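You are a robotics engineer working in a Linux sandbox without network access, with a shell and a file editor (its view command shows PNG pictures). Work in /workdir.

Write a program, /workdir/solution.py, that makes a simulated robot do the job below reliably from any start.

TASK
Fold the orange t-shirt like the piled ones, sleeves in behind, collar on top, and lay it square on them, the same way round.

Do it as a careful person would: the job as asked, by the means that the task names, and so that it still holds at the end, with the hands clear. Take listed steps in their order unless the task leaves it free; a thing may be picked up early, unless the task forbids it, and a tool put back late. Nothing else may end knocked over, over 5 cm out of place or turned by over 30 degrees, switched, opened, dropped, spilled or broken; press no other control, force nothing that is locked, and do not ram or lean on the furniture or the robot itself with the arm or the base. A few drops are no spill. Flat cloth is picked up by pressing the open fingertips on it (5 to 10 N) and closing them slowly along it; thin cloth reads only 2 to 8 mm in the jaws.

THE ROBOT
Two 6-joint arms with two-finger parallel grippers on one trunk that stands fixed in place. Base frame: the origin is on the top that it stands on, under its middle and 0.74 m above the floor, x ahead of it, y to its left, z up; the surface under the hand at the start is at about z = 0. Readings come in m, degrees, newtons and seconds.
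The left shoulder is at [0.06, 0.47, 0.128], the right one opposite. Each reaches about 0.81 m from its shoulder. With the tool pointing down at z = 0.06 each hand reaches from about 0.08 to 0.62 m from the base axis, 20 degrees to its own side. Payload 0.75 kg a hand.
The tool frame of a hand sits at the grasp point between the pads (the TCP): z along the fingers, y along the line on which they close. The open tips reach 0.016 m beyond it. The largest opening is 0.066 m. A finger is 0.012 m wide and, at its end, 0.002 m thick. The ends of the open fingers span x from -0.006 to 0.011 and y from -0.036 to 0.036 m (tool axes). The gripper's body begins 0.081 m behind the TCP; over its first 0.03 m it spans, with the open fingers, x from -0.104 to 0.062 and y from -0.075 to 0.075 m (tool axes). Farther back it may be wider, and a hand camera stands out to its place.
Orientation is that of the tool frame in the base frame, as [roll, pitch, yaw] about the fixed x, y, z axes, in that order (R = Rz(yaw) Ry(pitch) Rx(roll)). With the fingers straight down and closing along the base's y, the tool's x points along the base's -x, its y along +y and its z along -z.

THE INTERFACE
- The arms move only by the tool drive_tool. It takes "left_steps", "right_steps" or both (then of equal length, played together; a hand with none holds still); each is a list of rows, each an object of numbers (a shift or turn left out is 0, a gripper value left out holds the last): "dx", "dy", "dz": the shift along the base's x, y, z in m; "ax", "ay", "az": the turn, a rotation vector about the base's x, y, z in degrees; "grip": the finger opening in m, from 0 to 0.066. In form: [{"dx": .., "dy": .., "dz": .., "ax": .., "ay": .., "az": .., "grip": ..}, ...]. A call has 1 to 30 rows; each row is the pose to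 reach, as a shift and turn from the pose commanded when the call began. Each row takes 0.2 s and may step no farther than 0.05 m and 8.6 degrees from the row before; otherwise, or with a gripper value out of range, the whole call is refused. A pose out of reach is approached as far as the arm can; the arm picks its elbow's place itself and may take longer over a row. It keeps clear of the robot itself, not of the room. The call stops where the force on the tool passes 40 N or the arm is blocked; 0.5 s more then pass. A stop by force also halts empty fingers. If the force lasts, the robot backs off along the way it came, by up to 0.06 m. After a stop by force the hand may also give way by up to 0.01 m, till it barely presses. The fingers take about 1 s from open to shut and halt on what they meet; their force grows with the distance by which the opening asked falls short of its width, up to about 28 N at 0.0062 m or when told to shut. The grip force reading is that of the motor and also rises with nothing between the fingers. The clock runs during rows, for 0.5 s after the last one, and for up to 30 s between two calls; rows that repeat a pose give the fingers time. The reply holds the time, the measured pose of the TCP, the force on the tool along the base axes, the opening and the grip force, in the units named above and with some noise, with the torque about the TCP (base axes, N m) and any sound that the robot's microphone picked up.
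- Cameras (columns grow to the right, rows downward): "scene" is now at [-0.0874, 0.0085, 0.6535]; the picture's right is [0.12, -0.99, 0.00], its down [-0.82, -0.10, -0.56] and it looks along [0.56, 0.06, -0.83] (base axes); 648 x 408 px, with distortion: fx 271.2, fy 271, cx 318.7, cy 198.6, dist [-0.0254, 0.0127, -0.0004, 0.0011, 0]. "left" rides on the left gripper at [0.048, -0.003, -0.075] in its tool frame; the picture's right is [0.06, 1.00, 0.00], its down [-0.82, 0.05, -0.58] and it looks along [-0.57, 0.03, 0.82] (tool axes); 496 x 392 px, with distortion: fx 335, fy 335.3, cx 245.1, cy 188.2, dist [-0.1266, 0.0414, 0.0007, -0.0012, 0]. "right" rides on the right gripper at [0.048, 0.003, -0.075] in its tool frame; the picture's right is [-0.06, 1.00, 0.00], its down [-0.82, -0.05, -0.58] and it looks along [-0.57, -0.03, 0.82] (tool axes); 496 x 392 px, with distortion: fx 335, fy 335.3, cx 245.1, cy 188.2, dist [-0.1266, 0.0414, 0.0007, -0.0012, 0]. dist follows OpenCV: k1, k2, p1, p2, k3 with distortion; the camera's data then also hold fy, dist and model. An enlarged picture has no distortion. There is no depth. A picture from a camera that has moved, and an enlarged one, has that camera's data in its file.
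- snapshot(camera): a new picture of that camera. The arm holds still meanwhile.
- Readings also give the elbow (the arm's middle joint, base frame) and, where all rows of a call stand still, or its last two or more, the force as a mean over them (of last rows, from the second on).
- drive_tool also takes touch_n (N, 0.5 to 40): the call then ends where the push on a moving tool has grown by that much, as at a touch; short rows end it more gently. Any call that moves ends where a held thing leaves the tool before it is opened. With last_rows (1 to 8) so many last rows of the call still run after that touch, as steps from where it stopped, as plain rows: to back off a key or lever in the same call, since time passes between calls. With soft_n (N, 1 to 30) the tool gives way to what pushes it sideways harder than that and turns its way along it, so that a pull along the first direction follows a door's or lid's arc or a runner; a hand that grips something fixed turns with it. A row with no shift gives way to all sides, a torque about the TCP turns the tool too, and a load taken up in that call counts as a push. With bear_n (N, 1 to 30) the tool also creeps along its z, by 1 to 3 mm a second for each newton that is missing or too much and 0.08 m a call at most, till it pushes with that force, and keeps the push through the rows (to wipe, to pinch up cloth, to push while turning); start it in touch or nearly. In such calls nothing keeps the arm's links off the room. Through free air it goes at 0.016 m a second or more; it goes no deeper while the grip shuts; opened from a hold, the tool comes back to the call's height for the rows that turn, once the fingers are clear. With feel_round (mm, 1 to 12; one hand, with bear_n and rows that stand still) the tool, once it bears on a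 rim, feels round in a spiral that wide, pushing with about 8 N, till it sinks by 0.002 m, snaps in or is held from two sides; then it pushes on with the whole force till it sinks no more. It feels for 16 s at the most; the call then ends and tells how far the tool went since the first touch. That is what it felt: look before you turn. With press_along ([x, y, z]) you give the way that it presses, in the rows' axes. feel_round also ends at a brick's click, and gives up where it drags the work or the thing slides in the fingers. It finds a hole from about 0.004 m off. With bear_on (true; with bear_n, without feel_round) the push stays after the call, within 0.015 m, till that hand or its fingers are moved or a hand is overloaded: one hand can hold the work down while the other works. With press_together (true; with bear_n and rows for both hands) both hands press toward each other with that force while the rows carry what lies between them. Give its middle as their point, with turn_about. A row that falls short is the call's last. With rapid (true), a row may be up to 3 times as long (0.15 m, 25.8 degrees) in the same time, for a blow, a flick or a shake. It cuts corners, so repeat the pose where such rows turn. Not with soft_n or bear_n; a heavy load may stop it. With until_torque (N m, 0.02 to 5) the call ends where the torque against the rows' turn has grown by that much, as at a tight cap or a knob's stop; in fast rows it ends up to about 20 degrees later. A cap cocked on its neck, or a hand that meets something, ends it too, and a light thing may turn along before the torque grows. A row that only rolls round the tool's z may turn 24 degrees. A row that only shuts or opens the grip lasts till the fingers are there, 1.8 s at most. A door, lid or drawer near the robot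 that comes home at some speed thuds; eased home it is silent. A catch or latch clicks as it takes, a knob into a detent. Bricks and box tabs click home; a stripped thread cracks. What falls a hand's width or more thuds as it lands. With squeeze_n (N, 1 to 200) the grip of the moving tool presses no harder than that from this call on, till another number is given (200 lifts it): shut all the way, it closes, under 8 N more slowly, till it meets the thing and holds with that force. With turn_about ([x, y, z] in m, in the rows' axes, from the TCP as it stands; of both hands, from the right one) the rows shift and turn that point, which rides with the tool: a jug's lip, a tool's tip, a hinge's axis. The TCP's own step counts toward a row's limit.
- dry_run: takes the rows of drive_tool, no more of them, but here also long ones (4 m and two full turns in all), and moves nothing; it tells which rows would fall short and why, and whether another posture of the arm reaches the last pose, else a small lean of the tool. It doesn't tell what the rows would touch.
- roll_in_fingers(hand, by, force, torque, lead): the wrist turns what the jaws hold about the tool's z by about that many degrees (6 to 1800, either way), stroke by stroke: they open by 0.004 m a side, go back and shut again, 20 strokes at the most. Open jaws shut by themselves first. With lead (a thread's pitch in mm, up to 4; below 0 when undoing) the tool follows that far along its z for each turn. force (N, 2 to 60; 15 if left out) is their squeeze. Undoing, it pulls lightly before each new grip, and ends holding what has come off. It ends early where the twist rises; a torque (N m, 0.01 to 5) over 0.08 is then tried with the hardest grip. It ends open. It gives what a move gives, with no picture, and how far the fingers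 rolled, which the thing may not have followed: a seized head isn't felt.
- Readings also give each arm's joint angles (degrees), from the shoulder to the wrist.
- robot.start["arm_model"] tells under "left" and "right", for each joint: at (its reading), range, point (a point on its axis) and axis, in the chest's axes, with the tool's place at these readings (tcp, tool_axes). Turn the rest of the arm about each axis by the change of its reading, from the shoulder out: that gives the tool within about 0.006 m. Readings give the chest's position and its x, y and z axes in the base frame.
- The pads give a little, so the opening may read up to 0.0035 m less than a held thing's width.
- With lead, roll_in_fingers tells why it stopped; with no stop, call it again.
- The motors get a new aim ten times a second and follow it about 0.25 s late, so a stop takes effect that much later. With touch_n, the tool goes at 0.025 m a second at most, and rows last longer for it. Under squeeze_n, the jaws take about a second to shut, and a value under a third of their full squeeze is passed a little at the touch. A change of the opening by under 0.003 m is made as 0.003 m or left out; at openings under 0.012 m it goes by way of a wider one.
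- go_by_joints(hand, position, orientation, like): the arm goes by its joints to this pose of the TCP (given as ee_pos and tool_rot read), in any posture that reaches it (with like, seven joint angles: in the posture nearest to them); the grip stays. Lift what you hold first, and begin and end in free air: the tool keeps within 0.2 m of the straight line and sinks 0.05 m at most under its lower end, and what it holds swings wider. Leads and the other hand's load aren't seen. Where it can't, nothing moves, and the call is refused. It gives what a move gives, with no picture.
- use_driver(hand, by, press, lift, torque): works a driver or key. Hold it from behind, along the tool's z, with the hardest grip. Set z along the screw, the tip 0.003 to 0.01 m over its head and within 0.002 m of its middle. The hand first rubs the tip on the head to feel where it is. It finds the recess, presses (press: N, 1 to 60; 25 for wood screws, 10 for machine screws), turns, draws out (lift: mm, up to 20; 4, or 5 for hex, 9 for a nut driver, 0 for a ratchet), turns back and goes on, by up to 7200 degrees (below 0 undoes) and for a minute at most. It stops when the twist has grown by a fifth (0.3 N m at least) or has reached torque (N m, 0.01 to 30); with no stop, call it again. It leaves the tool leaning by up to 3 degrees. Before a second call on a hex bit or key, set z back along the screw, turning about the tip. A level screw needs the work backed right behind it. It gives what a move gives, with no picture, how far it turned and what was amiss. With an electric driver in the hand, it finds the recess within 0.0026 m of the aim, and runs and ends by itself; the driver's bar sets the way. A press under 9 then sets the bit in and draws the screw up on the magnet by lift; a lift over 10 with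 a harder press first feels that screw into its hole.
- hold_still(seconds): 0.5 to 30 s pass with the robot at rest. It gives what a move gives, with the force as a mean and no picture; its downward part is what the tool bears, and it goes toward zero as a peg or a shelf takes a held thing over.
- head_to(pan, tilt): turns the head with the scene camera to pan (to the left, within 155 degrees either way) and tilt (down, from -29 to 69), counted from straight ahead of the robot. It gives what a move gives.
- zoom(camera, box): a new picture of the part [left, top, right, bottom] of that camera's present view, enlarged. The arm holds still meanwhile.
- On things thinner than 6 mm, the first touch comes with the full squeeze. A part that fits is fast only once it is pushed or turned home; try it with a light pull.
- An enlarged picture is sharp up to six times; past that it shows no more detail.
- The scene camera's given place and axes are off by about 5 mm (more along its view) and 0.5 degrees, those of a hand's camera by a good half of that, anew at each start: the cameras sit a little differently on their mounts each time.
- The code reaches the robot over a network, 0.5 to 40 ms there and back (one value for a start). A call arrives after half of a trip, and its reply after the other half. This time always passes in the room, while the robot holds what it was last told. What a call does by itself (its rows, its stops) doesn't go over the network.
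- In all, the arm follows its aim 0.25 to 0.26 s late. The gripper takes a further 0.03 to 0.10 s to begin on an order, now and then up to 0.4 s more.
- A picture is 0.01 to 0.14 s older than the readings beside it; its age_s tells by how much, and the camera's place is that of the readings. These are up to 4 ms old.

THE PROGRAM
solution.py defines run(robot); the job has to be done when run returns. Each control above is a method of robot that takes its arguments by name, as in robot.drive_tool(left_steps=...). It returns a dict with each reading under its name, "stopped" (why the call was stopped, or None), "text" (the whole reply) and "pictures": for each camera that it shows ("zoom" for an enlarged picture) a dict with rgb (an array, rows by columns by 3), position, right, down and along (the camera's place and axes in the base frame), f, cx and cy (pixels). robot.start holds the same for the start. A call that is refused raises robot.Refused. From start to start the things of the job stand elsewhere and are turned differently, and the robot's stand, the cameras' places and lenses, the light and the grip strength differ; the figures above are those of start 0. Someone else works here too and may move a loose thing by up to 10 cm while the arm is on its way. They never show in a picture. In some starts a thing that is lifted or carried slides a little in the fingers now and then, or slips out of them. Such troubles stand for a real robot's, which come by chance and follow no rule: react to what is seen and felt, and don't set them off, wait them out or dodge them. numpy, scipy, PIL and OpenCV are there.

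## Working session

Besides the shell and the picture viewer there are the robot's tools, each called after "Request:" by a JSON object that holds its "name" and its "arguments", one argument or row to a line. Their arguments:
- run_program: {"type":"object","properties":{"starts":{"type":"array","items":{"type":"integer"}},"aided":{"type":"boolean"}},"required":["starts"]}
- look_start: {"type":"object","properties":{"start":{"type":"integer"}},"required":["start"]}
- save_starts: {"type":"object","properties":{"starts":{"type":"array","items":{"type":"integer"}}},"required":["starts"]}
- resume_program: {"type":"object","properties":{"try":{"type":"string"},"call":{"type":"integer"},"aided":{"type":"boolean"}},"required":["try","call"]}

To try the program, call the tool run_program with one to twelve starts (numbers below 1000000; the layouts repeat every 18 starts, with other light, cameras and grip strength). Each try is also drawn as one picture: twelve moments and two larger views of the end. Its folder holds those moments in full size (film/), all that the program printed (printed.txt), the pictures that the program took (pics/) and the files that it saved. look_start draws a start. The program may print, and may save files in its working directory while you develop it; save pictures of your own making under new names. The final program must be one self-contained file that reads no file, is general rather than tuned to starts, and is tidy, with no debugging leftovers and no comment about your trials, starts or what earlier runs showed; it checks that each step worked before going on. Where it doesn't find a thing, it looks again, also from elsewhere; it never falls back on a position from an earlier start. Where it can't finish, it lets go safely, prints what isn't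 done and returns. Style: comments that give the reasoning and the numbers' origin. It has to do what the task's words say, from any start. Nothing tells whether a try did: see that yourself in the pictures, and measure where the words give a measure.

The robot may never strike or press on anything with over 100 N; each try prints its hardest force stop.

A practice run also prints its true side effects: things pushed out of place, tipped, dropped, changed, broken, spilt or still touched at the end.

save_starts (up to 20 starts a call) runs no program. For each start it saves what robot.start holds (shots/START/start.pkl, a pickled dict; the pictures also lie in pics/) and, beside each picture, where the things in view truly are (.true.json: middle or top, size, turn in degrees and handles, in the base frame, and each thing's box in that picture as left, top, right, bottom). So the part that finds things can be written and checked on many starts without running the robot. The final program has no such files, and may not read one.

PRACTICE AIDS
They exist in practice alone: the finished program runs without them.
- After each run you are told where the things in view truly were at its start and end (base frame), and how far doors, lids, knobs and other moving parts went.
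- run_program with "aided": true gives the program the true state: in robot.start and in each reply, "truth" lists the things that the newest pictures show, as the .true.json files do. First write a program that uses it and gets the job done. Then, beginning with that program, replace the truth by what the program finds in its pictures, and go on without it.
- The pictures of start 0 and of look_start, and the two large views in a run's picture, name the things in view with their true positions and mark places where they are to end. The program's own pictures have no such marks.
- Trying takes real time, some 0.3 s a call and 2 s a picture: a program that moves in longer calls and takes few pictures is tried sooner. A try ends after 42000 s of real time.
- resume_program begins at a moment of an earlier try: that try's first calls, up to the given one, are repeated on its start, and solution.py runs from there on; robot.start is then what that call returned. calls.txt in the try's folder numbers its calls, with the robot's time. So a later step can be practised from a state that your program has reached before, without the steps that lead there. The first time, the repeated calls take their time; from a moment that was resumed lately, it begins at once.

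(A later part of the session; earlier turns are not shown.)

```bash
cd /workdir; sed -n 420,820p solution.py
```

```text
                              *(turn[h](f) * start[h][1].inv()).as_rotvec(degrees=True)) for h in now}
                yield k + int(f), {h: dict(zip(('dx', 'dy', 'dz', 'ax', 'ay', 'az'), map(float, v))) for h, v in values.items()}
            now = stop

    def follow(self, path, speed=0.2, grip=None, **options):
        """Go through the path's stops (a pose for each moving hand); returns why the robot stopped, or None."""
        fingers = {} if grip is None else {'grip': grip}
        fell_short = False
        while path:
            done, rows = zip(*list(self.rows(path, speed))[:30])
            if self.drive({h: [{**row[h], **fingers} for row in rows] for h in path[0]}, **options):
                return self.last['stopped']
            # A row out of reach ends the call. Its stop is tried once more from there, and then left out.
            short = re.search(r'out of reach[^\n]*?row (\d+)', self.last['text'])
            reached = done[min(int(short[1]), len(done)) - 1] if short else done[-1]
            path = path[max(reached, 1 if short and fell_short else 0):]
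            fell_short = bool(short)
        return None


# ---------------------------------------------------------------- steering the pile

def arc(pose, length, bend):
    """Where a pile at (x, y, angle) ends when it is pushed sideways by length (to its left if above 0), bending by radians a metre.

    Its side stays flush with the two fingertips, so it runs like a cart and has to be steered like one.
    """
    turn = bend * length
    chord, mean = length * np.sinc(turn / 2 / np.pi), np.radians(pose[2]) + turn / 2
    return pose[0] - chord * np.sin(mean), pose[1] + chord * np.cos(mean), pose[2] + np.degrees(turn)


def crowding(pose, plate):
    """By how much a pile comes nearer than 0.135 to the middle of the right arm's plate (radius 0.115) or strays from its lane.

    The lane keeps it off the table's far edge, the camera's post and the packet, and within the right hand's reach.
    """
    c, s = np.cos(np.radians(pose[2])), np.sin(np.radians(pose[2]))
    dx, dy = plate[0] - pose[0], plate[1] - pose[1]
    gap = np.hypot(np.maximum(np.abs(dx * c + dy * s) + PILE_FOOT - 0.004, 0), np.maximum(np.abs(dy * c - dx * s) - PILE_SIDE, 0))
    return np.maximum.reduce([0.135 - gap, pose[0] - 0.51, 0.34 - pose[0], pose[1] + 0.135, -0.72 - pose[1], 0 * gap])


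def plan_push(pile, miss, plate):
    """The first of at most two arcs (length, bend) that bring miss(x, y, angle) well under 1."""
    length, bend = (g.ravel() for g in np.meshgrid(np.r_[-0.3:-0.02:0.015, 0.03:0.301:0.015, 0.0], np.linspace(-2.4, 2.4, 25)))
    start = (*pile.origin, pile.angle)
    middle = [v[:, None] for v in arc(start, length, bend)]
    # Few, short and straight pushes are the surest. Crowding is dear, beyond what the pile has where it stands.
    price = 0.5 * (length != 0) + np.abs(length) * (0.3 + 0.1 * bend ** 2) + length ** 2
    crowded = lambda pose: np.maximum.reduce([crowding(arc(pose, f * length, bend), plate) for f in (0.25, 0.5, 0.75, 1)])
    dear = lambda pose: price + 300 * np.maximum(crowded(pose) - crowding(start, plate), 0)
    cost = dear(start) + (dear(middle) + 2 * np.maximum(miss(*arc(middle, length, bend)), 0.4)).min(1)
    k = np.argmin(np.where(length == 0, np.inf, cost))
    return float(length[k]), float(bend[k])


def around(goal, distance, angle):
    """A measure of the pile's pose that is under 1 near goal."""
    return lambda x, y, turn: np.maximum(np.hypot(x - goal.origin[0], y - goal.origin[1]) / distance, np.abs(turn - goal.angle) / angle)


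def in_reach_of_both(x, y, turn):
    """Under 1 where the left hand reaches over the pile's collar and the right one, at its foot, is clear of the camera's post.

    The bounds on x are straight-line fits to those two conditions, for the arm's reach and the gripper's size.
    """
    least, most = 0.347 + 0.0018 * turn, 0.39 + 0.004 * turn + 0.65 * (y + 0.15)
    return np.maximum.reduce([1 + (least - x) / 0.025, 1 + (x - most) / 0.025, np.abs(y + 0.162) / 0.03, np.abs(turn - 11) / 13])


# ---------------------------------------------------------------- the job

class Grip:
    """A place on the cloth's edge to be taken between one finger on the cloth and one on the table.

    out points off the cloth there; near a corner, end points to the other edge, which is sought from inset inside the first and
    kept margin away; with exact, that is checked again once the fingers rest. The inner finger lands deep inside. tilt raises it by
    the cloth's thickness, so that the outer one scrapes the table and gets under the edge.
    """

    def __init__(self, point, out, wish, end=None, margin=0.018, deep=0.026, tilt=2.5, inset=0.04, exact=False, dark=DARK):
        self.point, self.out, self.wish, self.end = np.array(point), out, wish, end
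        self.margin, self.deep, self.tilt, self.inset, self.exact, self.dark = margin, deep, tilt, inset, exact, dark


class Job:
    def __init__(self, robot):
        self.robot, self.arms = robot, Arms(robot)
        self.pile = self.top_shirt = self.home = None
        self.pile_top = PILE_TOP
        # The map and mask of the thing last measured, and each camera's last picture.
        self.sight, self.view = None, {}
        self.mount = {h: mount_error(robot.start['pictures'][h], self.arms.pos(h), self.arms.rot(h), self.arms.width(h)) for h in HANDS}
        # By how much the pile ends turned beyond the pushing hand's reading, for pushes to its left and right; learnt as it goes.
        self.veer = {1: 2.0, -1: 0.0}

    # ------------------------------------------------------------ looking

    def scene(self):
        self.view['scene'] = self.robot.snapshot(camera='scene')['pictures']['scene']
        return self.view['scene']

    def close_up(self, hand, point, z=0.006):
        cam = self.robot.snapshot(camera=hand)['pictures'][hand]
        self.view[hand] = dict(cam, position=cam['position'] + self.arms.rot(hand).apply(self.mount[hand]))
        return Plan(self.view[hand], z, point - 0.14, point + 0.14, 0.001)

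    def find_pile(self):
        """Measure the pile. The outline that faces the camera is the lowest shirt's rounded edge; the rest is the edge of its top."""
        # At first it is told from the loose shirt by being the patch of cloth far to the right.
        near = np.array([0.4, -0.6]) if self.pile is None else self.pile.origin
        angles = np.arange(-30, 31, 15) if self.pile is None else self.pile.angle + np.array([-15, 0, 15])
        for pan in (0.6 * azimuth(near), azimuth(near), 0.3 * azimuth(near)):
            self.robot.head_to(pan=pan, tilt=46)
            cam = self.scene()
            plans = Plan(cam, 0.012), Plan(cam, self.pile_top)
            masks = [min(plan.blobs(), key=lambda b: np.linalg.norm(plan.xy[b].mean(0) - near), default=None) for plan in plans]
            if masks[0] is None or masks[1] is None:
                continue
            low, top = plans[0].rim(masks[0], True), plans[1].rim(masks[1], False)
            centre = plans[1].xy[masks[1]].mean(0)
            fit, share = fit_outline(PILED, np.r_[low, top], angles, centre, np.r_[np.ones(len(low)), np.full(len(top), 0.25)])
            if share > 0.45:
                self.pile, self.sight = fit, (plans[0], masks[0])
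                self.top_shirt = fit_outline(PILED, top, [fit.angle], centre)[0] or fit
                return self.pile
        raise Failed('the pile cannot be made out')

    def sightings(self, z):
        """From one head position after another, the map and the mask of the largest patch of cloth that is not the pile."""
        for pan in (0, 20, -15):
            self.robot.head_to(pan=pan, tilt=50)
            plan = Plan(self.scene(), z)
            blobs = [b for b in plan.blobs() if np.linalg.norm(plan.xy[b].mean(0) - self.pile.origin) > 0.2]
            if blobs:
                self.sight = plan, max(blobs, key=np.sum)
                yield self.sight

    def loose_shirt(self):
        for plan, mask in self.sightings(0.006):
            frame, share = fit_outline(LOOSE, plan.rim(mask), range(-60, 61, 30), plan.xy[mask].mean(0))
            if share > 0.7:
                return frame
        raise Failed('the loose shirt cannot be made out')

    def shape(self, collar_about, z=0.006, straight=1.0):
        for plan, mask in self.sightings(z):
            return Shape(plan, mask, collar_about, straight)
        raise Failed('the shirt is not to be seen')

    def half_folded(self):
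        """The shirt with its far side still spread. That side is straight for 0.33 from the hem."""
        return self.shape(90, straight=0.33)

    def packet(self, collar_about):
        shape = self.shape(collar_about, 0.012)
        if not 0.3 < shape.length < 0.42:
            raise Failed('the shirt is not folded to the size of the pile')
        return shape

    def on_pile(self, pile):
        """The y of the laid shirt's left and right side and the place of its collar, in the pile's frame; None for what is hidden."""
        cam = self.view['scene']
        corners = project(cam, np.array([at(pile.world((x, y)), PILE_FULL) for x in (-0.23, 0.23) for y in (-0.22, 0.22)]))
        box = np.clip([corners.min(0), corners.max(0)], 0, cam['rgb'].shape[1::-1])
        cam = self.robot.zoom(camera='scene', box=[int(v) for v in box.ravel()])['pictures']['zoom']
        plan = Plan(cam, PILE_FULL, pile.origin - 0.3, pile.origin + 0.3, 0.001)
        sides = []
        for sign in (1, -1):
            found = plan.trace(np.arange(0.02, 0.101, 0.01), lambda x: pile.world((x, sign * PILE_SIDE)), sign * pile.y, 0.06, 0.09)
            sides.append(sign * (PILE_SIDE + np.median(found[:, 1])) if len(found) >= 4 else None)
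        across = np.arange(-0.15, 0.151, 0.004)
        head = 0.15 + np.array([plan.edge(pile.world((0.15, y)), pile.x, 0.06, 0.06) for y in across], float)
        collar = find_collar(across, np.nan_to_num(head, nan=0.09))[::-1] if np.isfinite(head).mean() > 0.6 else None
        return *sides, collar

    def unmoved(self):
        """Just before a touch: has cloth appeared beside the thing last measured, where the table was bare?"""
        before, mask = self.sight
        distance = ndimage.distance_transform_edt(~mask) * before.step
        bare = before.seen & (ndimage.distance_transform_edt(~before.cloth) * before.step > 0.008) & (distance < 0.1)
        new = ndimage.binary_opening(Plan(self.scene(), before.z).cloth & bare, iterations=1)
        # That area is a shift of 0.012 of the shortest side, less the 0.008 left for noise.
        if new.sum() * before.step ** 2 > 0.0012:
            raise Again('something was moved while the arm was on its way')

    # ------------------------------------------------------------ handling

    def park(self, hands=HANDS):
        """Hands up and over their own shoulders, out of the scene camera's view of the table."""
        arms = self.arms
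        rise = {h: arms.pose(h, at(arms.tip(h), max(arms.tip(h)[2], 0.12)), arms.rot(h), (1, 1)) for h in hands}
        # From close to the robot the straight way would graze the arm's own foot.
        short = 0.21 - min(rise[h][0][0] for h in hands)
        out = {h: arms.pose(h, at(arms.tip(h) + (short, 0, 0), max(arms.tip(h)[2], 0.12)), rise[h][1], (1, 1)) for h in hands}
        away = {h: (np.array([0.24, 0.56 if h == 'left' else -0.56, 0.3]), pointing(0)) for h in hands}
        arms.follow([rise, out, away] if short > 0.01 else [rise, away], speed=0.24)

    def bear(self, hands, force, rows=5):
        """Creep down until the fingers press with about that force."""
        arms = self.arms
        for _ in range(3):
            arms.still(hands, [{}] * rows, bear_n=force, press_along=PRESS_DOWN)
            if all(0.5 * force < arms.push(h) < force + 6 for h in hands):
                return
            rows = 3

    def slide(self, now, goal, spots, top=0.012, spread=0.0):
        """Press on the cloth at spots (in now) and slide it over the smooth table to goal, drawing the hands apart by spread."""
        arms = self.arms
        poses = lambda z: {h: arms.pose(h, at(now.world(spots[h]), z), pointing(now.angle), (1, 1)) for h in spots}
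        arms.follow([poses(top + 0.045)], speed=0.24, grip=0.012)
        self.unmoved()
        arms.follow([poses(top - 0.002)])
        self.bear(spots, 3, 6)
        held = {h: now.local(arms.tip(h)) for h in spots}
        apart = {h: spread / 2 * unit(azimuth(held[h] - np.mean(list(held.values()), 0))) for h in spots}
        path = []
        for f in (0.25, 0.5, 0.75, 1):
            frame = now.toward(goal, f)
            places = {h: at(frame.world(held[h] + min(1, 2 * f) * apart[h]), arms.tip(h)[2]) for h in spots}
            path.append({h: arms.pose(h, places[h], pointing(frame.angle), (1, 1)) for h in spots})
        arms.follow(path, speed=0.15, bear_n=3, press_along=PRESS_DOWN)
        self.park()

    @staticmethod
    def viewing(xy, z, rot):
        """Where the fingertips stand, at height z, for the hand's camera to have xy between them in its picture."""
        eye, ray = rot.apply([0.048, 0, -0.075 - TIP]), rot.apply([-0.45, 0, 0.89])
        ahead = (eye - ray * (z + eye[2]) / ray[2])[:2]
        return at(xy - ahead * min(1.0, 0.05 / max(np.linalg.norm(ahead), 1e-6)), z)

    def aim(self, grips, opening, check):
        """Find each grip's edge with the hand's own camera, from two heights; returns the places and turns for the fingertips.

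        The hand truly points some degrees off its reading. That makes the edge seem to shift between the two pictures, taken 0.1 apart
        along the fingers, and so the shift tells the tilt to take out.
        """
        arms = self.arms
        centre = lambda g: g.point + (opening / 2 - g.deep) * g.out
        # The edge is sought 0.03 or more from a corner, which may be rounded; a corner farther off has to be in the picture too.
        probe = lambda g: g.point - (0.0 if g.end is None else max(0.0, 0.03 - g.margin) * g.end)
        middle = lambda g: centre(g) + (0.0 if g.end is None else 0.6 * max(0.0, g.margin - 0.03) * g.end)
        rot = {h: arms.touching(h, centre(g), leaned(g.wish, g.tilt, azimuth(-g.out))) for h, g in grips.items()}
        view = lambda h: self.viewing(middle(grips[h]), 0.04, rot[h])
        arms.follow([{h: arms.pose(h, view(h) - 0.1 * rot[h].apply(UP), rot[h], (1, 1)) for h in grips}], speed=0.24, grip=0.066)
        if check:
            self.unmoved()
        far = {}
        for h, g in grips.items():
            plan = self.close_up(h, g.point)
            if g.end is not None:
                along = plan.edge(g.point - g.inset * g.out, g.end, 0.08 - g.margin, 0.06 + g.margin, dark=g.dark)
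                if along is not None and abs(along - g.margin) > 0.012:
                    g.point = g.point + (along - g.margin) * g.end
            far[h] = plan.edge(probe(g), g.out, 0.065, 0.06)
            g.point = g.point + (far[h] or 0.0) * g.out
        arms.follow([{h: arms.pose(h, view(h), rot[h], (1, 1)) for h in grips}], speed=0.24)
        poses = {}
        for h, g in grips.items():
            plan = self.close_up(h, g.point)
            near = plan.edge(probe(g), g.out, 0.035, 0.04)
            if near is None and far[h] is None:
                raise Again('the edge of the cloth is not where it was seen')
            slope = 0.0 if None in (near, far[h]) else float(np.clip(-near / 0.1, -0.12, 0.12))
            g.point = g.point + (near or 0.0) * g.out
            if g.end is not None:
                along = plan.edge(g.point - (g.deep - 0.008) * g.out, g.end, 0.04 - g.margin, 0.04 + g.margin, dark=g.dark)
                if along is not None:
                    g.point = g.point + (along - g.margin) * g.end
            # The same tilt shifts the fingers once more over the 0.036 that they still have to go down.
            poses[h] = (centre(g) - 0.036 * slope * g.out, leaned(rot[h], np.degrees(slope), azimuth(g.out)))
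        return poses

    def off_corner(self, hand, grip, opening):
        """The shift that fingers resting beside a corner still lack.

        A leaning hand's camera looks so flatly at the table that each millimetre by which the hand's height is misread moves the
        corner by two. The touch tells that height, so the last picture is read again with it.
        """
        finger = self.arms.pos(hand) + self.arms.rot(hand).apply(CORNER)
        plan = Plan(self.view[hand], finger[2] + 0.003, finger[:2] - 0.14, finger[:2] + 0.14, 0.001)
        along = plan.edge(finger[:2] - 0.012 * grip.out, grip.end, 0.04, 0.07)
        shift = (0.0 if along is None else along - grip.margin) * grip.end
        across = plan.edge(finger[:2] + shift - 0.005 * grip.end, grip.out, 0.02, 0.03)
        return shift + (0.0 if across is None else across + opening / 2 - grip.deep) * grip.out

    def touch_down(self, grips, poses, opening):
        arms = self.arms
        down = lambda z: [{h: tcp(at(xy, z + opening / 2 * np.radians(grips[h].tilt)), rot) for h, (xy, rot) in poses.items()}]
        arms.follow(down(0.03), speed=0.1, grip=opening)
        arms.follow(down(0.003), speed=0.1)
        self.bear(grips, PINCH_FORCE, 4)
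        for h in (h for h in grips if grips[h].exact):
            for _ in range(2):
                shift = self.off_corner(h, grips[h], opening)
                if np.linalg.norm(shift) < 0.005:
                    break
                tip, rot = arms.tip(h) + at(shift, 0), poses[h][1]
                arms.follow([arms.shifted([h], 0.05 * UP)], speed=0.15)
                arms.follow([{h: tcp(tip + 0.02 * UP, rot)}], speed=0.1)
                arms.follow([{h: tcp(tip, rot)}], speed=0.1)
                self.bear([h], PINCH_FORCE, 4)

    def grasp(self, grips, check=True):
        arms = self.arms
        # After a miss: first a deeper bite, then less tilt, then more.
        for deeper, steeper in ((0, 0), (0.006, 0), (0, -3), (0.004, 6)):
            for g in grips.values():
                g.deep, g.tilt = g.deep + deeper, g.tilt + steeper
            # The outer finger lands 0.014 clear of the edge.
            opening = max(g.deep for g in grips.values()) + 0.014
            self.touch_down(grips, self.aim(grips, opening, check), opening)
            before, check = {h: arms.tip(h) for h in grips}, False
            if arms.still(grips, [{'grip': 0.0}], bear_n=PINCH_FORCE, press_along=PRESS_DOWN):
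                arms.still(grips, [{'grip': 0.0}])
            grips = {h: g for h, g in grips.items() if arms.width(h) < EMPTY}
            if not grips:
                return
            for h, g in grips.items():
                # A hand that was drawn off the cloth as it shut stood on its outer finger alone.
                if (arms.tip(h) - before[h])[:2] @ g.out > 0.15 * opening:
                    g.tilt -= 5
            arms.follow([arms.shifted(grips, 0.05 * UP)])
        raise Again('the fingers do not get hold of the cloth')

    def carry(self, path, speed=0.2):
        arms = self.arms
        # A stop with the cloth still in the fingers is passing: the last stop is made for once more.
        for stops in (path, path[-1:]):
            stopped = arms.follow(stops, speed=speed)
            if any(arms.width(h) < EMPTY for h in path[0]):
                raise Again('the cloth slipped out of the fingers')
            if not stopped:
                return
        raise Again(stopped)

    def release(self, sweep=None):
        """Let go. With sweep, the half-open fingers first leave toward the cloth's edge, which strokes the bite out flat."""
        arms = self.arms
        arms.still(HANDS, [{'grip': 0.035 if sweep is None else 0.02}])
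        if sweep is None:
            back = {h: arms.tip(h) - arms.rot(h).apply(0.05 * UP) + 0.02 * UP for h in HANDS}
            arms.follow([{h: arms.pose(h, back[h], arms.rot(h), (1, 1)) for h in HANDS}], grip=0.035)
        else:
            arms.follow([arms.shifted(HANDS, sweep)], speed=0.1)
            arms.follow([arms.shifted(HANDS, 0.06 * UP)], grip=0.035)
        self.park()

    def let_go(self):
        """Set down whatever is held and take the hands away."""
        arms = self.arms
        lower = {h: arms.pose(h, at(arms.tip(h), min(arms.tip(h)[2], 0.1)), arms.rot(h), (1, 1))
                 for h in HANDS if EMPTY < arms.width(h) < 0.011}
        if lower:
            arms.follow([lower], speed=0.15)
        self.release()

    # ------------------------------------------------------------ moving the pile

    def shove(self, length, bend):
        """Push the pile along one arc with the open fingers flat against its side; returns where it should be then."""
        arms, way = self.arms, np.sign(length)
        start = (*self.pile.origin, self.pile.angle)
        pile = lambda travel: Frame(arc(start, travel, bend)[:2], arc(start, travel, bend)[2])
        stretch = lambda hand, xy: np.linalg.norm(xy - arms.shoulder[hand][:2])
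        # The soft arm trails its aim by the 0.006.
        beside = lambda travel, lever, gap: pile(travel).world((lever, -way * (PILE_SIDE - 0.006 + gap)))
        # Friction under the pile asks for a lever of about its mean radius squared for each unit of bend. The push is steady as long
        # as that point lies between the fingertips, which leaves 0.02 to spare where the reach is short.
        lever = 0.018 * bend - 0.005
        if stretch('right', beside(0, lever, 0.04)) > 0.56:
            lever -= 0.015
        # A hand that leans out to reach would hang its body on the pile, so there the left one pushes first, fingertips leading.
        hand = 'left' if way < 0 and stretch('right', beside(0, lever, 0.04)) > 0.58 else 'right'
        travel = length
        while hand == 'left' and stretch(hand, beside(travel, lever, 0)) > 0.68 and abs(travel) > 0.04:
            travel -= way * 0.01

        def pose(travel, gap, z):
            yaw = pile(travel).angle + way * 90 - self.veer[way]
            return {hand: arms.pose(hand, at(beside(travel, lever, gap), z), leaned(pointing(yaw), 10, yaw), (3, 1))}

        arms.follow([pose(0, 0.04, 0.14)], speed=0.24, grip=0.066)
        self.unmoved()
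        for gap in (0.04, 0.07, 0.1):
            arms.follow([pose(0, gap, 0.1), pose(0, gap, 0.006)], speed=0.2, grip=0.066)
            self.bear([hand], 4)
            # On the table the fingertips read under 0.012; higher, they stand on something.
            if arms.tip(hand)[2] < 0.014:
                break
            arms.follow([arms.shifted([hand], 0.08 * UP)])
        else:
            raise Again('there is no room beside the pile')
        z = arms.tip(hand)[2]
        if hand == 'right':
            arms.follow([pose(f * travel, 0, z) for f in np.linspace(0, 1, 6)], speed=0.1, bear_n=4, press_along=PRESS_DOWN)
        else:
            # Fingers that lean this far would dig into the table, so they hover. The soft joints swallow 0.02 of the first lift.
            arms.follow([arms.shifted([hand], 0.028 * UP)], speed=0.1)
```

```bash
cd /workdir; sed -n 820,1205p solution.py
```

```text
            arms.follow([arms.shifted([hand], 0.028 * UP)], speed=0.1)
            for part in np.linspace(0, travel, 2 + int(abs(travel) / 0.04)):
                arms.follow([pose(part, 0, z + 0.007)], speed=0.1)
        self.pile = pile(travel)
        arms.follow([arms.shifted([hand], at(-gap * way * self.pile.y, up)) for gap, up in ((0.025, 0.012), (0.035, 0.13))])
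        self.park([hand])
        return self.pile

    def move_pile(self, miss, at_worst=1.0):
        """Push the pile until miss is under 1; after six pushes, under at_worst will do."""
        pile = self.find_pile()
        for pushes in range(10):
            if miss(*pile.origin, pile.angle) < (1.0 if pushes < 6 else at_worst):
                return
            length, bend = plan_push(pile, miss, self.arms.shoulder['right'])
            expected = self.shove(length, bend)
            self.home = self.home or pile
            pile = self.find_pile()
            if abs(length) > 0.1:
                self.veer[np.sign(length)] += 0.6 * np.clip(wrap(pile.angle - expected.angle), -5, 5)
        raise Failed('the pile does not go where it is pushed')

    # ------------------------------------------------------------ the steps

    def make_room(self):
        """Bring the loose shirt to where both hands reach its right end, and the pile out of the way of its hem."""
        self.find_pile()
        goal = Frame((0.30, 0.02), -19)
        for distance, angle in ((0.015, 4), (0.04, 9), (0.05, 12)):
            loose = self.loose_shirt()
            if loose.near(goal, distance, angle):
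                break
            # Both spots lie where all three panels overlap.
            self.slide(loose, goal, {'left': (0.037, 0.38), 'right': (0.035, 0.019)})
        # The hem will lie at y = -0.31, and the gripper that holds it reaches 0.05 farther.
        if self.pile.world(PILED)[:, 1].max() > -0.365:
            self.move_pile(around(Frame((self.pile.origin[0], -0.56), self.pile.angle), 0.045, 20))

    def take_side(self):
        """Take the loose shirt by its right side: the left hand at the cuff's upper corner, the right one at the hem's corner."""
        arms = self.arms
        loose = self.loose_shirt()
        # The sleeve's upper edge leaves the shoulder at -59 degrees and is 0.19 long. The sleeve's lower part is doubled under it,
        # so only a shallow bite near the cuff, where the sleeve is 0.04 wide, is sure to miss that part.
        sleeve = Frame(loose.origin, loose.angle - 59)
        self.grasp({'left': Grip(sleeve.world((0.175, 0)), -sleeve.y, pointing(sleeve.angle), sleeve.x,
                                 margin=0.015, deep=0.023, tilt=1.0, inset=0.02, exact=True)})
        # Lifting the sleeve bares the hem's corner, the last but one of LOOSE.
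        lying = arms.shifted(['left'], 0.01 * UP)
        self.carry([arms.shifted(['left'], [0, 0.02, 0.06]),
                    {'left': arms.pose('left', at(loose.world((0, 0.125)), 0.23), pointing(-70))}])
        hem = Frame(loose.world((0.045, -0.094)), loose.angle - 6)
        try:
            self.grasp({'right': Grip(hem.origin, -hem.y, pointing(hem.angle), hem.x)}, False)
        except Again:
            self.park(['right'])
            arms.follow([lying])
            raise

    def shorten_sleeve(self):
        """Held at the cuff, the shoulder would hang in a pleat. So the sleeve is spread on bare table and taken again at half length."""
        arms = self.arms

        def tips(x, z, yaw, slack=0.0):
            """With the hem's corner 0.08 higher than the cuff and 0.505 from it, the sleeve's upper edge hangs straight down."""
            left, right = (x, 0.22 * (1 - slack), z), (max(x, 0.21), -0.285 * (1 - slack), z + 0.08 - 0.8 * slack)
            return {'left': arms.pose('left', np.array(left), pointing(yaw), (1, 5)),
                    'right': arms.pose('right', np.array(right), pointing(-90), (1, 5))}

        # Up and out opens the three panels; down and back lays the sleeve out behind the hand.
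        self.carry([arms.shifted(HANDS, 0.05 * UP), tips(0.335, 0.32, -90, 0.17), tips(0.43, 0.41, -90), tips(0.54, 0.46, -90)])
        self.carry([tips(0.49, 0.33, -100), tips(0.24, 0.07, -150), tips(0.18, 0.02, -165)])
        # The upper edge now runs away from the robot, 9 degrees to the left.
        line = Frame(arms.tip('left'), 9)
        arms.still(['left'], [{'grip': 0.035}])
        arms.follow([arms.shifted(['left'], 0.07 * UP)])
        arms.follow([{'left': arms.pose('left', at(line.world((0.12, 0)), 0.16), pointing(-171))}], grip=0.066)
        plan = self.close_up('left', line.world((0.08, 0)))
        found = plan.trace(np.arange(0.04, 0.121, 0.01), lambda t: line.world((t, 0)), line.y, 0.06, 0.11)
        if len(found) < 4:
            raise Failed('the sleeve does not lie spread')
        slope, offset = fit_line(*found.T)
        edge = Frame(line.world((0, offset)), line.angle + np.degrees(np.arctan(slope)))
        # The first grip was 0.168 from the shoulder.
        self.grasp({'left': Grip(edge.world((0.168 - SLEEVE_GRIP, 0)), edge.y, pointing(edge.angle + 180))}, False)

    def first_side(self):
        """Hang the shirt by its right side, lay it out on its front and fold the held side in over its back."""
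        arms = self.arms
        self.take_side()
        self.shorten_sleeve()

        def tips(left, right, yaw=-90, lean=0.0):
            """Hands at those (x, z). The left one's fingertips lead toward the robot by lean, which keeps the sleeve from curling."""
            wish = {'left': leaned(pointing(yaw), lean, 180), 'right': pointing(-90)}
            return {h: arms.pose(h, np.array([x, y[h], z]), wish[h], (1, 5)) for h, (x, z) in zip(HANDS, (left, right))}

        # A shoulder that swings behind the hanging shirt lands badly. Then the shirt is hung again; from the third time on it is held
        # tauter and with the hem's corner higher, which steadies the shoulder but leaves the body less smooth.
        for again in range(4):
            # With the side level and taut, the grip on the sleeve is 0.556 along from the hem's corner and 0.047 above it.
            y, up = {'left': 0.266 if again < 2 else 0.271, 'right': -0.29}, 0.047 if again < 2 else 0.027
            # At this height the lower sleeve just clears the table.
            top = min(0.63, 0.66 - up)
            level = lambda x, z: tips((x, z + up), (x, z))
            self.carry([arms.shifted(HANDS, 0.05 * UP), tips((0.31, 0.2), (0.29, 0.22), -90 if again else -125), level(0.39, 0.38),
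                        level(0.485, top - 0.03), level(0.578, top)])
            # Once it has stopped swinging, going down and back at 45 degrees lays it out, up to the fold line at x = 0.13.
            self.robot.hold_still(seconds=2.5)
            self.carry([tips((0.535, 0.5 + up), (0.543, 0.5)), tips((0.19, 0.23 + up / 2), (0.221, 0.203)),
                        tips((0.08, 0.17), (0.145, 0.135))])
            # What is left in the hands is the flap, which goes up and over.
            self.carry([tips((0.06, 0.13), (0.133, 0.088)), tips((0.14, 0.1), (0.179, 0.054), lean=15),
                        tips((0.2, 0.038), (0.193, 0.024), lean=30)])
            plan = Plan(self.scene(), 0.008)
            shoulder, flat = near_shoulder(plan)
            if flat:
                break
        # The flap is stopped short, as it can be drawn farther but not pushed back. A fold moves by half of what the hand does.
        beside, across = TOP_WIDTH / 2 - COLLAR_HALF, (SHIRT_WIDTH + HEM_WIDTH) / 2
        width = width_line(plan, Frame((0.13, 0), 0), 0.0, across, np.arange(0.0, -0.29, -0.02))
        left = 0.2 + (0.07 if shoulder is None else np.clip(2 * (shoulder - beside), 0, 0.12))
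        right = 0.193 + (0.02 if width is None else np.clip(2 * (np.polyval(width, y['right']) - across), 0, 0.07))
        # The hands come down only at the end, or they would push the back along into a pleat.
        self.carry([tips((left, 0.038), (right, 0.024), lean=30), tips((left, 0.02), (right, 0.018), lean=30)], 0.12)
        self.release()

    def smooth(self):
        """Draw out a ridge across the shirt, which shows as missing length."""
        arms = self.arms
        shape = self.half_folded()
        for rounds in range(3):
            missing, frame, (x, y) = SHIRT_LENGTH - shape.length, shape.frame, shape.collar
            if missing < 0.014 + 0.004 * rounds or missing > 0.13:
                break
            if missing < 0.055 - 0.03 * rounds:
                self.slide(frame, frame, {'left': (x + 0.04, y - 0.05), 'right': (x + 0.02, shape.foot + 0.05)}, 0.006, missing + 0.02)
            else:
                # A pleat this deep would lie under the pressing finger, so the shirt is drawn by its edges instead.
                way = {'left': frame.y, 'right': -frame.y}
                places = {'left': (x + 0.1, y - 0.02), 'right': (x + 0.06, shape.foot)}
                self.grasp({h: Grip(frame.world(places[h]), way[h], pointing(frame.angle), deep=0.022) for h in HANDS})
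                pulled = {h: arms.tip(h) + at((missing / 2 + 0.008) * way[h], 0.025) for h in HANDS}
                self.carry([{h: arms.pose(h, pulled[h], pointing(frame.angle)) for h in HANDS}], 0.1)
                self.release()
            shape = self.half_folded()
        # Quite flat, it covers 0.26 square metres at this stage.
        if shape.length < SHIRT_LENGTH - 0.05 or shape.area < 0.235:
            raise Failed('the shirt does not lie flat')

    def second_side(self):
        """Fold the far side in, held by the sleeve's upper edge and the hem's corner."""
        arms, top, hem = self.arms, 'left', 'right'
        shape = self.half_folded()
        if shape.width(shape.foot + 0.05) < 0.34:
            raise Failed('the far side does not lie spread')
        # The shoulder is 0.214 from the centre line, so 0.285 is half way along the sleeve, whose edge faces about 59 degrees off x.
        frame = shape.frame
        x, _, head = shape.profile(0)
        station = min(shape.collar[0] + 0.285, x[-1] - 0.022)
        near = np.abs(x - station + 0.01) < 0.025
        edge = np.polyfit(x[near], head[near], 1)
        out = frame.angle + np.clip(90 + np.degrees(np.arctan(edge[0])), 45, 65)
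        yaws = {top: out - 90, hem: frame.angle + 90}
        self.grasp({top: Grip(frame.world((station, np.polyval(edge, station))), unit(out), pointing(yaws[top])),
                    hem: Grip(shape.edge_point(1, shape.corner(1) + 0.018), shape.outward(1), pointing(yaws[hem]), -frame.y)})
        # At the shoulder the width aimed at gives way by half to keeping the collar in the middle.
        y = shape.collar[1] - 0.04
        aim = {top: (shape.collar[0] - shape.side(-1, y)) / 2 + 0.75 * TOP_WIDTH, hem: HEM_WIDTH}
        ends = frame.world([(shape.side(-1, y) + aim[top], y), (shape.side(-1, shape.foot) + aim[hem], shape.foot)])
        line = Frame(ends[0], azimuth(ends[0] - ends[1]) - 90)
        held = {h: line.local(arms.tip(h)) for h in HANDS}
        # Folding mirrors the sleeve's slanting edge in the fold line, and its hand turns half of that way along. The slack sleeve
        # takes a little more pull than the mirror image asks for, the taut hem a little less.
        turn, lean, pull = {top: wrap(line.angle - out), hem: 0.0}, {top: 30, hem: 0}, {top: 1.05, hem: 0.87}
        more = dict.fromkeys(HANDS, 0.0)

        def tips(across, up, part, low=0.018):
            """Hands at those shares of their flap's width from the fold line and above the table, part of the way through their turn."""
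            poses = {}
            for h in HANDS:
                place = line.world((across * held[h][0] * (pull[h] if across < 0 else 1) - more[h], held[h][1]))
                wish = leaned(pointing(yaws[h] + part * turn[h]), lean[h] * max(0.0, 2 * part - 1), line.angle)
                poses[h] = arms.pose(h, at(place, low + up * held[h][0]), wish, (1, 1))
            return poses

        # The arc stays inside the flap's reach, so that the shirt is not dragged along.
        self.carry([tips(0.95, 0.15, 0.05), tips(0.55, 0.55, 0.25), tips(0, 0.8, 0.5), tips(-0.35, 0.45, 0.75), tips(-0.6, 0.15, 1)])
        # As on the first side, the flap is stopped short and measured. The fold's loop spreads 0.004 when let go.
        width = width_line(Plan(self.scene(), 0.008), line, -0.27, 0.0, np.arange(-0.06, -0.62, -0.03))
        for h, y in ((top, -0.06), (hem, -0.6)):
            excess = 0.15 * held[h][0] if width is None else np.polyval(width, y) + 0.004 - aim[h]
            more[h] = float(np.clip(2 * excess, 0, 0.6 * held[h][0]))
        self.carry([tips(-0.6, 0.12, 1), tips(-0.6, 0, 1, 0.022)], 0.12)
        self.release()

    def line_up(self):
        """Slide the strip to the left, until both hands reach its hem, and draw it to its full length."""
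        goal = Frame((0.305, -0.035), -4)
        for distance, angle in ((0.02, 4), (0.045, 8), (0.06, 10)):
            shape = self.shape(90)
            if shape.width(0) > TOP_WIDTH + 0.05:
                raise Failed('the sides are not folded in')
            now = Frame(shape.frame.world(((shape.side(1, shape.foot) + shape.side(-1, shape.foot)) / 2, shape.foot)), shape.frame.angle)
            if now.near(goal, distance, angle):
                return
            spread = float(np.clip(SHIRT_LENGTH - shape.length, 0.005, 0.03))
            self.slide(now, goal, {'left': (0, shape.length - 0.12), 'right': (0, 0.05)}, 0.012, spread)

    def halve(self):
        """Fold the hem up to just below the shoulders."""
        arms = self.arms
        shape = self.shape(86)
        if shape.length < 0.58:
            raise Failed('the shirt does not lie at full length')
        along, wish = shape.frame.y, pointing(shape.frame.angle)
        self.grasp({h: Grip(shape.on_foot(sign, 0.022), -along, wish, shape.outward(sign), margin=0.022, tilt=9)
                    for h, sign in zip(HANDS, (-1, 1))})
        frame = Frame((arms.tip('left') + arms.tip('right')) / 2, azimuth(along))
        # The hands keep their places along the strip as they took them, since squaring them up by their readings would skew the hem.
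        ahead, side = ({h: frame.local(arms.tip(h))[k] for h in HANDS} for k in (0, 1))
        tips = lambda x, z, stiff=(1, 3): {h: arms.pose(h, at(frame.world((x + ahead[h], side[h])), z), wish, stiff) for h in HANDS}
        # Lifting the hem 0.44 up and over to y = -0.22 tows the collar back into the right hand's reach, 0.39 behind the hands.
        back = -0.22 - frame.origin[1]
        self.carry([tips(-0.01, 0.05), tips(0.6 * back, 0.22), tips(back, 0.44)])
        picture, guess = self.scene(), back + 0.389
        collar = collar_line(Plan(picture, 0.006), frame, guess, np.arange(-0.12, 0.121, 0.015), 0.1) or guess
        # The towed end strays sideways, so the frame is turned about the hands to point at it. Its folded sides are 0.03 thick.
        plan = Plan(picture, 0.015)
        sides = [[plan.edge(frame.world((collar - below, sign * 0.135)), sign * frame.y, 0.07, 0.07) for sign in (1, -1)]
                 for below in np.arange(0.055, 0.12, 0.01)]
        strays = [(near - far) / 2 for near, far in sides if None not in (near, far)]
        turned = frame.angle + np.degrees(np.median(strays or [0.0]) / (collar - 0.06 - back))
        frame = Frame(frame.world((back, 0)) - back * unit(turned), turned)
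        # The left hand leads a little, as slack on the near side would stand open at the fold.
        lead = {'left': 0.003, 'right': -0.003}
        ahead = {h: ahead[h] + lead[h] for h in HANDS}
        # Fingers 0.056 below the collar's tips hide the hem behind the shoulders and leave the packet as long as the pile.
        goal = collar - 0.056
        self.carry([tips(goal - 0.33, 0.33), tips(goal - 0.16, 0.19, (1, 2)), tips(goal - 0.04, 0.06, (1, 1))])
        # Each hand ends by the shoulder that its own camera sees, which lays the hem parallel to the shoulders.
        for h in HANDS:
            plan = self.close_up(h, frame.world((collar, side[h])))
            seen = collar_line(plan, frame, collar, side[h] + np.sign(side[h]) * np.arange(-0.06, 0.011, 0.01), 0.04)
            if seen is not None:
                ahead[h] = seen - collar + lead[h]
        self.carry([tips(goal, 0.024, (1, 1))], 0.1)
        self.release(at(0.03 * along, 0.01))

    def aside(self):
        """Slide the packet to the left, to leave the middle to the pile. The right hand still reaches its folded end there."""
        goal = Frame((0.305, 0.262), 13)
        for distance, angle in ((0.02, 4), (0.04, 9), (0.05, 12)):
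            frame = self.packet(95).frame
            if frame.near(goal, distance, angle):
                return
            self.slide(frame, goal, {'left': (0.06, 0.095), 'right': (-0.06, -0.12)}, 0.018)

    def fetch(self):
        self.move_pile(in_reach_of_both, 1.5)

    def place(self):
        """Lift the packet by its folded end and lay it over onto the pile, collar first, which turns its front up."""
        arms, sign = self.arms, {'left': 1, 'right': -1}
        self.find_pile()
        pile, shape, grips = self.top_shirt, self.packet(103), {}
        # Bites 0.05 from the sides hold the flaps shut. The grippers' long sides then face each other, so the hands lean apart;
        # turned askew, both do so nearer to their shoulders. The packet's sides lie in the hands' shade.
        askew = 10
        for h, apart in zip(HANDS, (18, 24)):
            yaw = shape.frame.angle + 90 + sign[h] * 90 + askew
            grips[h] = Grip(shape.on_foot(sign[h], 0.05), -shape.frame.y, leaned(pointing(yaw), apart, yaw), shape.outward(sign[h]),
                            margin=0.05, deep=FOOT_GRIP, tilt=12, inset=0.025, dark=SHADE)
        self.grasp(grips)
        misshapen = min(arms.width(h) for h in HANDS) < FULL_BITE
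        start = Frame((arms.tip('left') + arms.tip('right')) / 2, shape.frame.angle)
        span = np.linalg.norm(arms.tip('left') - arms.tip('right'))
        lean = {h: np.degrees(np.arcsin(-sign[h] * arms.rot(h).apply(UP)[:2] @ start.x)) for h in HANDS}
        hang = shape.length - FOOT_GRIP

        def tips(where, y, z, tilt=0.0, part=1.0):
            """Hands across a Frame, tilted about the fold. As the packet rises they part by 0.01 and lean out to keep it spread."""
            poses = {}
            for h in HANDS:
                inward = where.angle + 90 + sign[h] * 90
                wish = leaned(leaned(pointing(inward), lean[h] + part * 12, inward), tilt, where.angle - 90)
                position, rot = arms.pose(h, at(where.world((sign[h] * (span + part * 0.01) / 2, y)), z), wish)
                poses[h] = position, rot * Rotation.from_euler('z', -askew, degrees=True)
            return poses

        high = hang + PILE_TOP + 0.035
        self.carry([tips(start, 0.01, 0.06, 0, 0), tips(start, 0.035, 0.17, 0, 0.3), tips(start, 0.05, 0.28, 0, 0.6),
                    tips(start, 0.05, high)])
        # The arm hides too much of the pile now for a fine measure, but not for seeing that it has been moved.
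        before = self.pile
        if not self.find_pile().near(before, 0.02, 6):
            pile = self.top_shirt
        self.pile_top = PILE_FULL
        # The packet is swung in from the left and trails, so it is aimed a little to the right. Laying it again loosens the flaps,
        # so that is done only where it lands so far off that an edge may miss the 0.025 allowed.
        hanging, sideways = Frame(start.world((0, 0.05)), start.angle), -0.01
        for allowed in (0.021, 0.025, np.inf):
            # The bite takes up 0.009 of its depth. A miss, measured 0.22 from the hands, is partly a shift and partly a turn.
            end = Frame(pile.world((PILE_FOOT + FOOT_GRIP - 0.009, 0.4 * sideways)), pile.angle + 90 + np.degrees(0.6 * sideways / 0.22))
            # The collar is set down 0.025 too far out, so that the last of the laying draws the shirt taut.
            first = Frame(end.world((0, -hang - 0.025)), end.angle)
            self.carry([tips(hanging.toward(first, f), 0, high) for f in (0.25, 0.5, 0.75, 1)], 0.15)
            over = lambda x, z: tips(end, -x, PILE_TOP + z, 16)
            down = [over(hang + 0.015, hang + 0.005), over(0.83 * hang, 0.9 * hang), over(0.52 * hang, 0.63 * hang),
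                    over(0.2 * hang, 0.31 * hang), over(0.035, 0.06)]
            self.carry(down, 0.12)
            self.carry([over(-self.beyond_foot(pile), 0.018)], 0.1)
            # Where the shirt falls short of a side the pile shows instead, so the miss is told by the overhang. What overhangs on both
            # sides is width, which no second laying cures.
            left, right, _ = self.on_pile(pile)
            if None in (left, right) or min(abs(left + right), max(left, -right) - PILE_SIDE) < allowed:
                break
            # Merely hanging it again takes out over half of the miss.
            self.carry([*down[::-1], tips(first, 0, high)], 0.12)
            hanging, sideways = first, float(np.clip(sideways - 0.42 * (left + right + 0.003), -0.03, 0.03))
        if misshapen:
            self.draw_taut(pile.y)
        self.release(at(-0.035 * pile.x, 0.006))
        left, right, collar = self.on_pile(pile)
        if len(known([left, right, collar])) < 3:
            raise Failed('it cannot be made out there')
        if np.abs([left - PILE_SIDE, right + PILE_SIDE, collar[0] - PILE_TIPS, collar[1] - (left + right) / 2]).max() > 0.025:
            raise Failed('its sides or its collar are more than 0.025 m off')

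    def draw_taut(self, leftward):
        """Part the hands until the fold between them is taut, since a slack one would be left in a pleat."""
        arms = self.arms
        pull = lambda: np.subtract(arms.last['right_wrist_force'], arms.last['left_wrist_force'])[:2] @ leftward / 2
        rows = lambda by: [dict(zip(('dx', 'dy'), map(float, by * leftward)))] * 3
        before = pull()
        for _ in range(4):
            arms.drive({'left': rows(0.006), 'right': rows(-0.006)})
            # About half of these 8 N is the joints' friction.
            if pull() - before > 8:
                break
        # The other half stretches the cloth, which would spring back into wrinkles if it were let go like that.
        arms.drive({'left': rows(-0.01), 'right': rows(0.01)})

    def beyond_foot(self, pile):
        """How much farther out the hands' own cameras see the pile's foot, which takes out the errors of the arms' readings."""
        found = []
        for h, sign in zip(HANDS, (1, -1)):
            plan = self.close_up(h, pile.world((PILE_FOOT, sign * 0.11)), 0.03)
            foot = plan.trace(np.arange(0.07, 0.125, 0.01), lambda y: pile.world((PILE_FOOT, sign * y)), -pile.x, 0.03, 0.035)
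            found.append(np.median(foot[:, 1]) if len(foot) else None)
        return np.mean(known(found) or [0.0])

    def restore(self):
        """Push the pile back to where it stood: well within the 0.05 and 30 degrees allowed."""
        if self.home:
            self.move_pile(around(self.home, 0.026, 14), 1.6)

    def attempt(self, step):
        for tries_left in (2, 1, 0):
            try:
                return step()
            except Again as why:
                if not tries_left:
                    raise
                print(f'Beginning {step.__name__} again: {why}.')
                self.let_go()

    def achieve(self, aim, *steps):
        """Take the steps in turn; where one fails, let go and say so."""
        try:
            for step in steps:
                self.attempt(step)
        # A shirt too crumpled to measure leaves the fits without data, which numpy reports with these errors.
        except (Failed, self.robot.Refused, ValueError, IndexError, TypeError) as why:
            print(f'Not done: {aim}; {why}.')
            self.let_go()
        else:
            print(f'Done: {aim}.')


def run(robot):
    job = Job(robot)
    job.park()
    job.achieve('fold the shirt and lay it square on the pile', job.make_room, job.first_side, job.smooth, job.second_side,
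                job.line_up, job.halve, job.aside, job.fetch, job.place)
    job.achieve('leave the pile in its place', job.restore)
```

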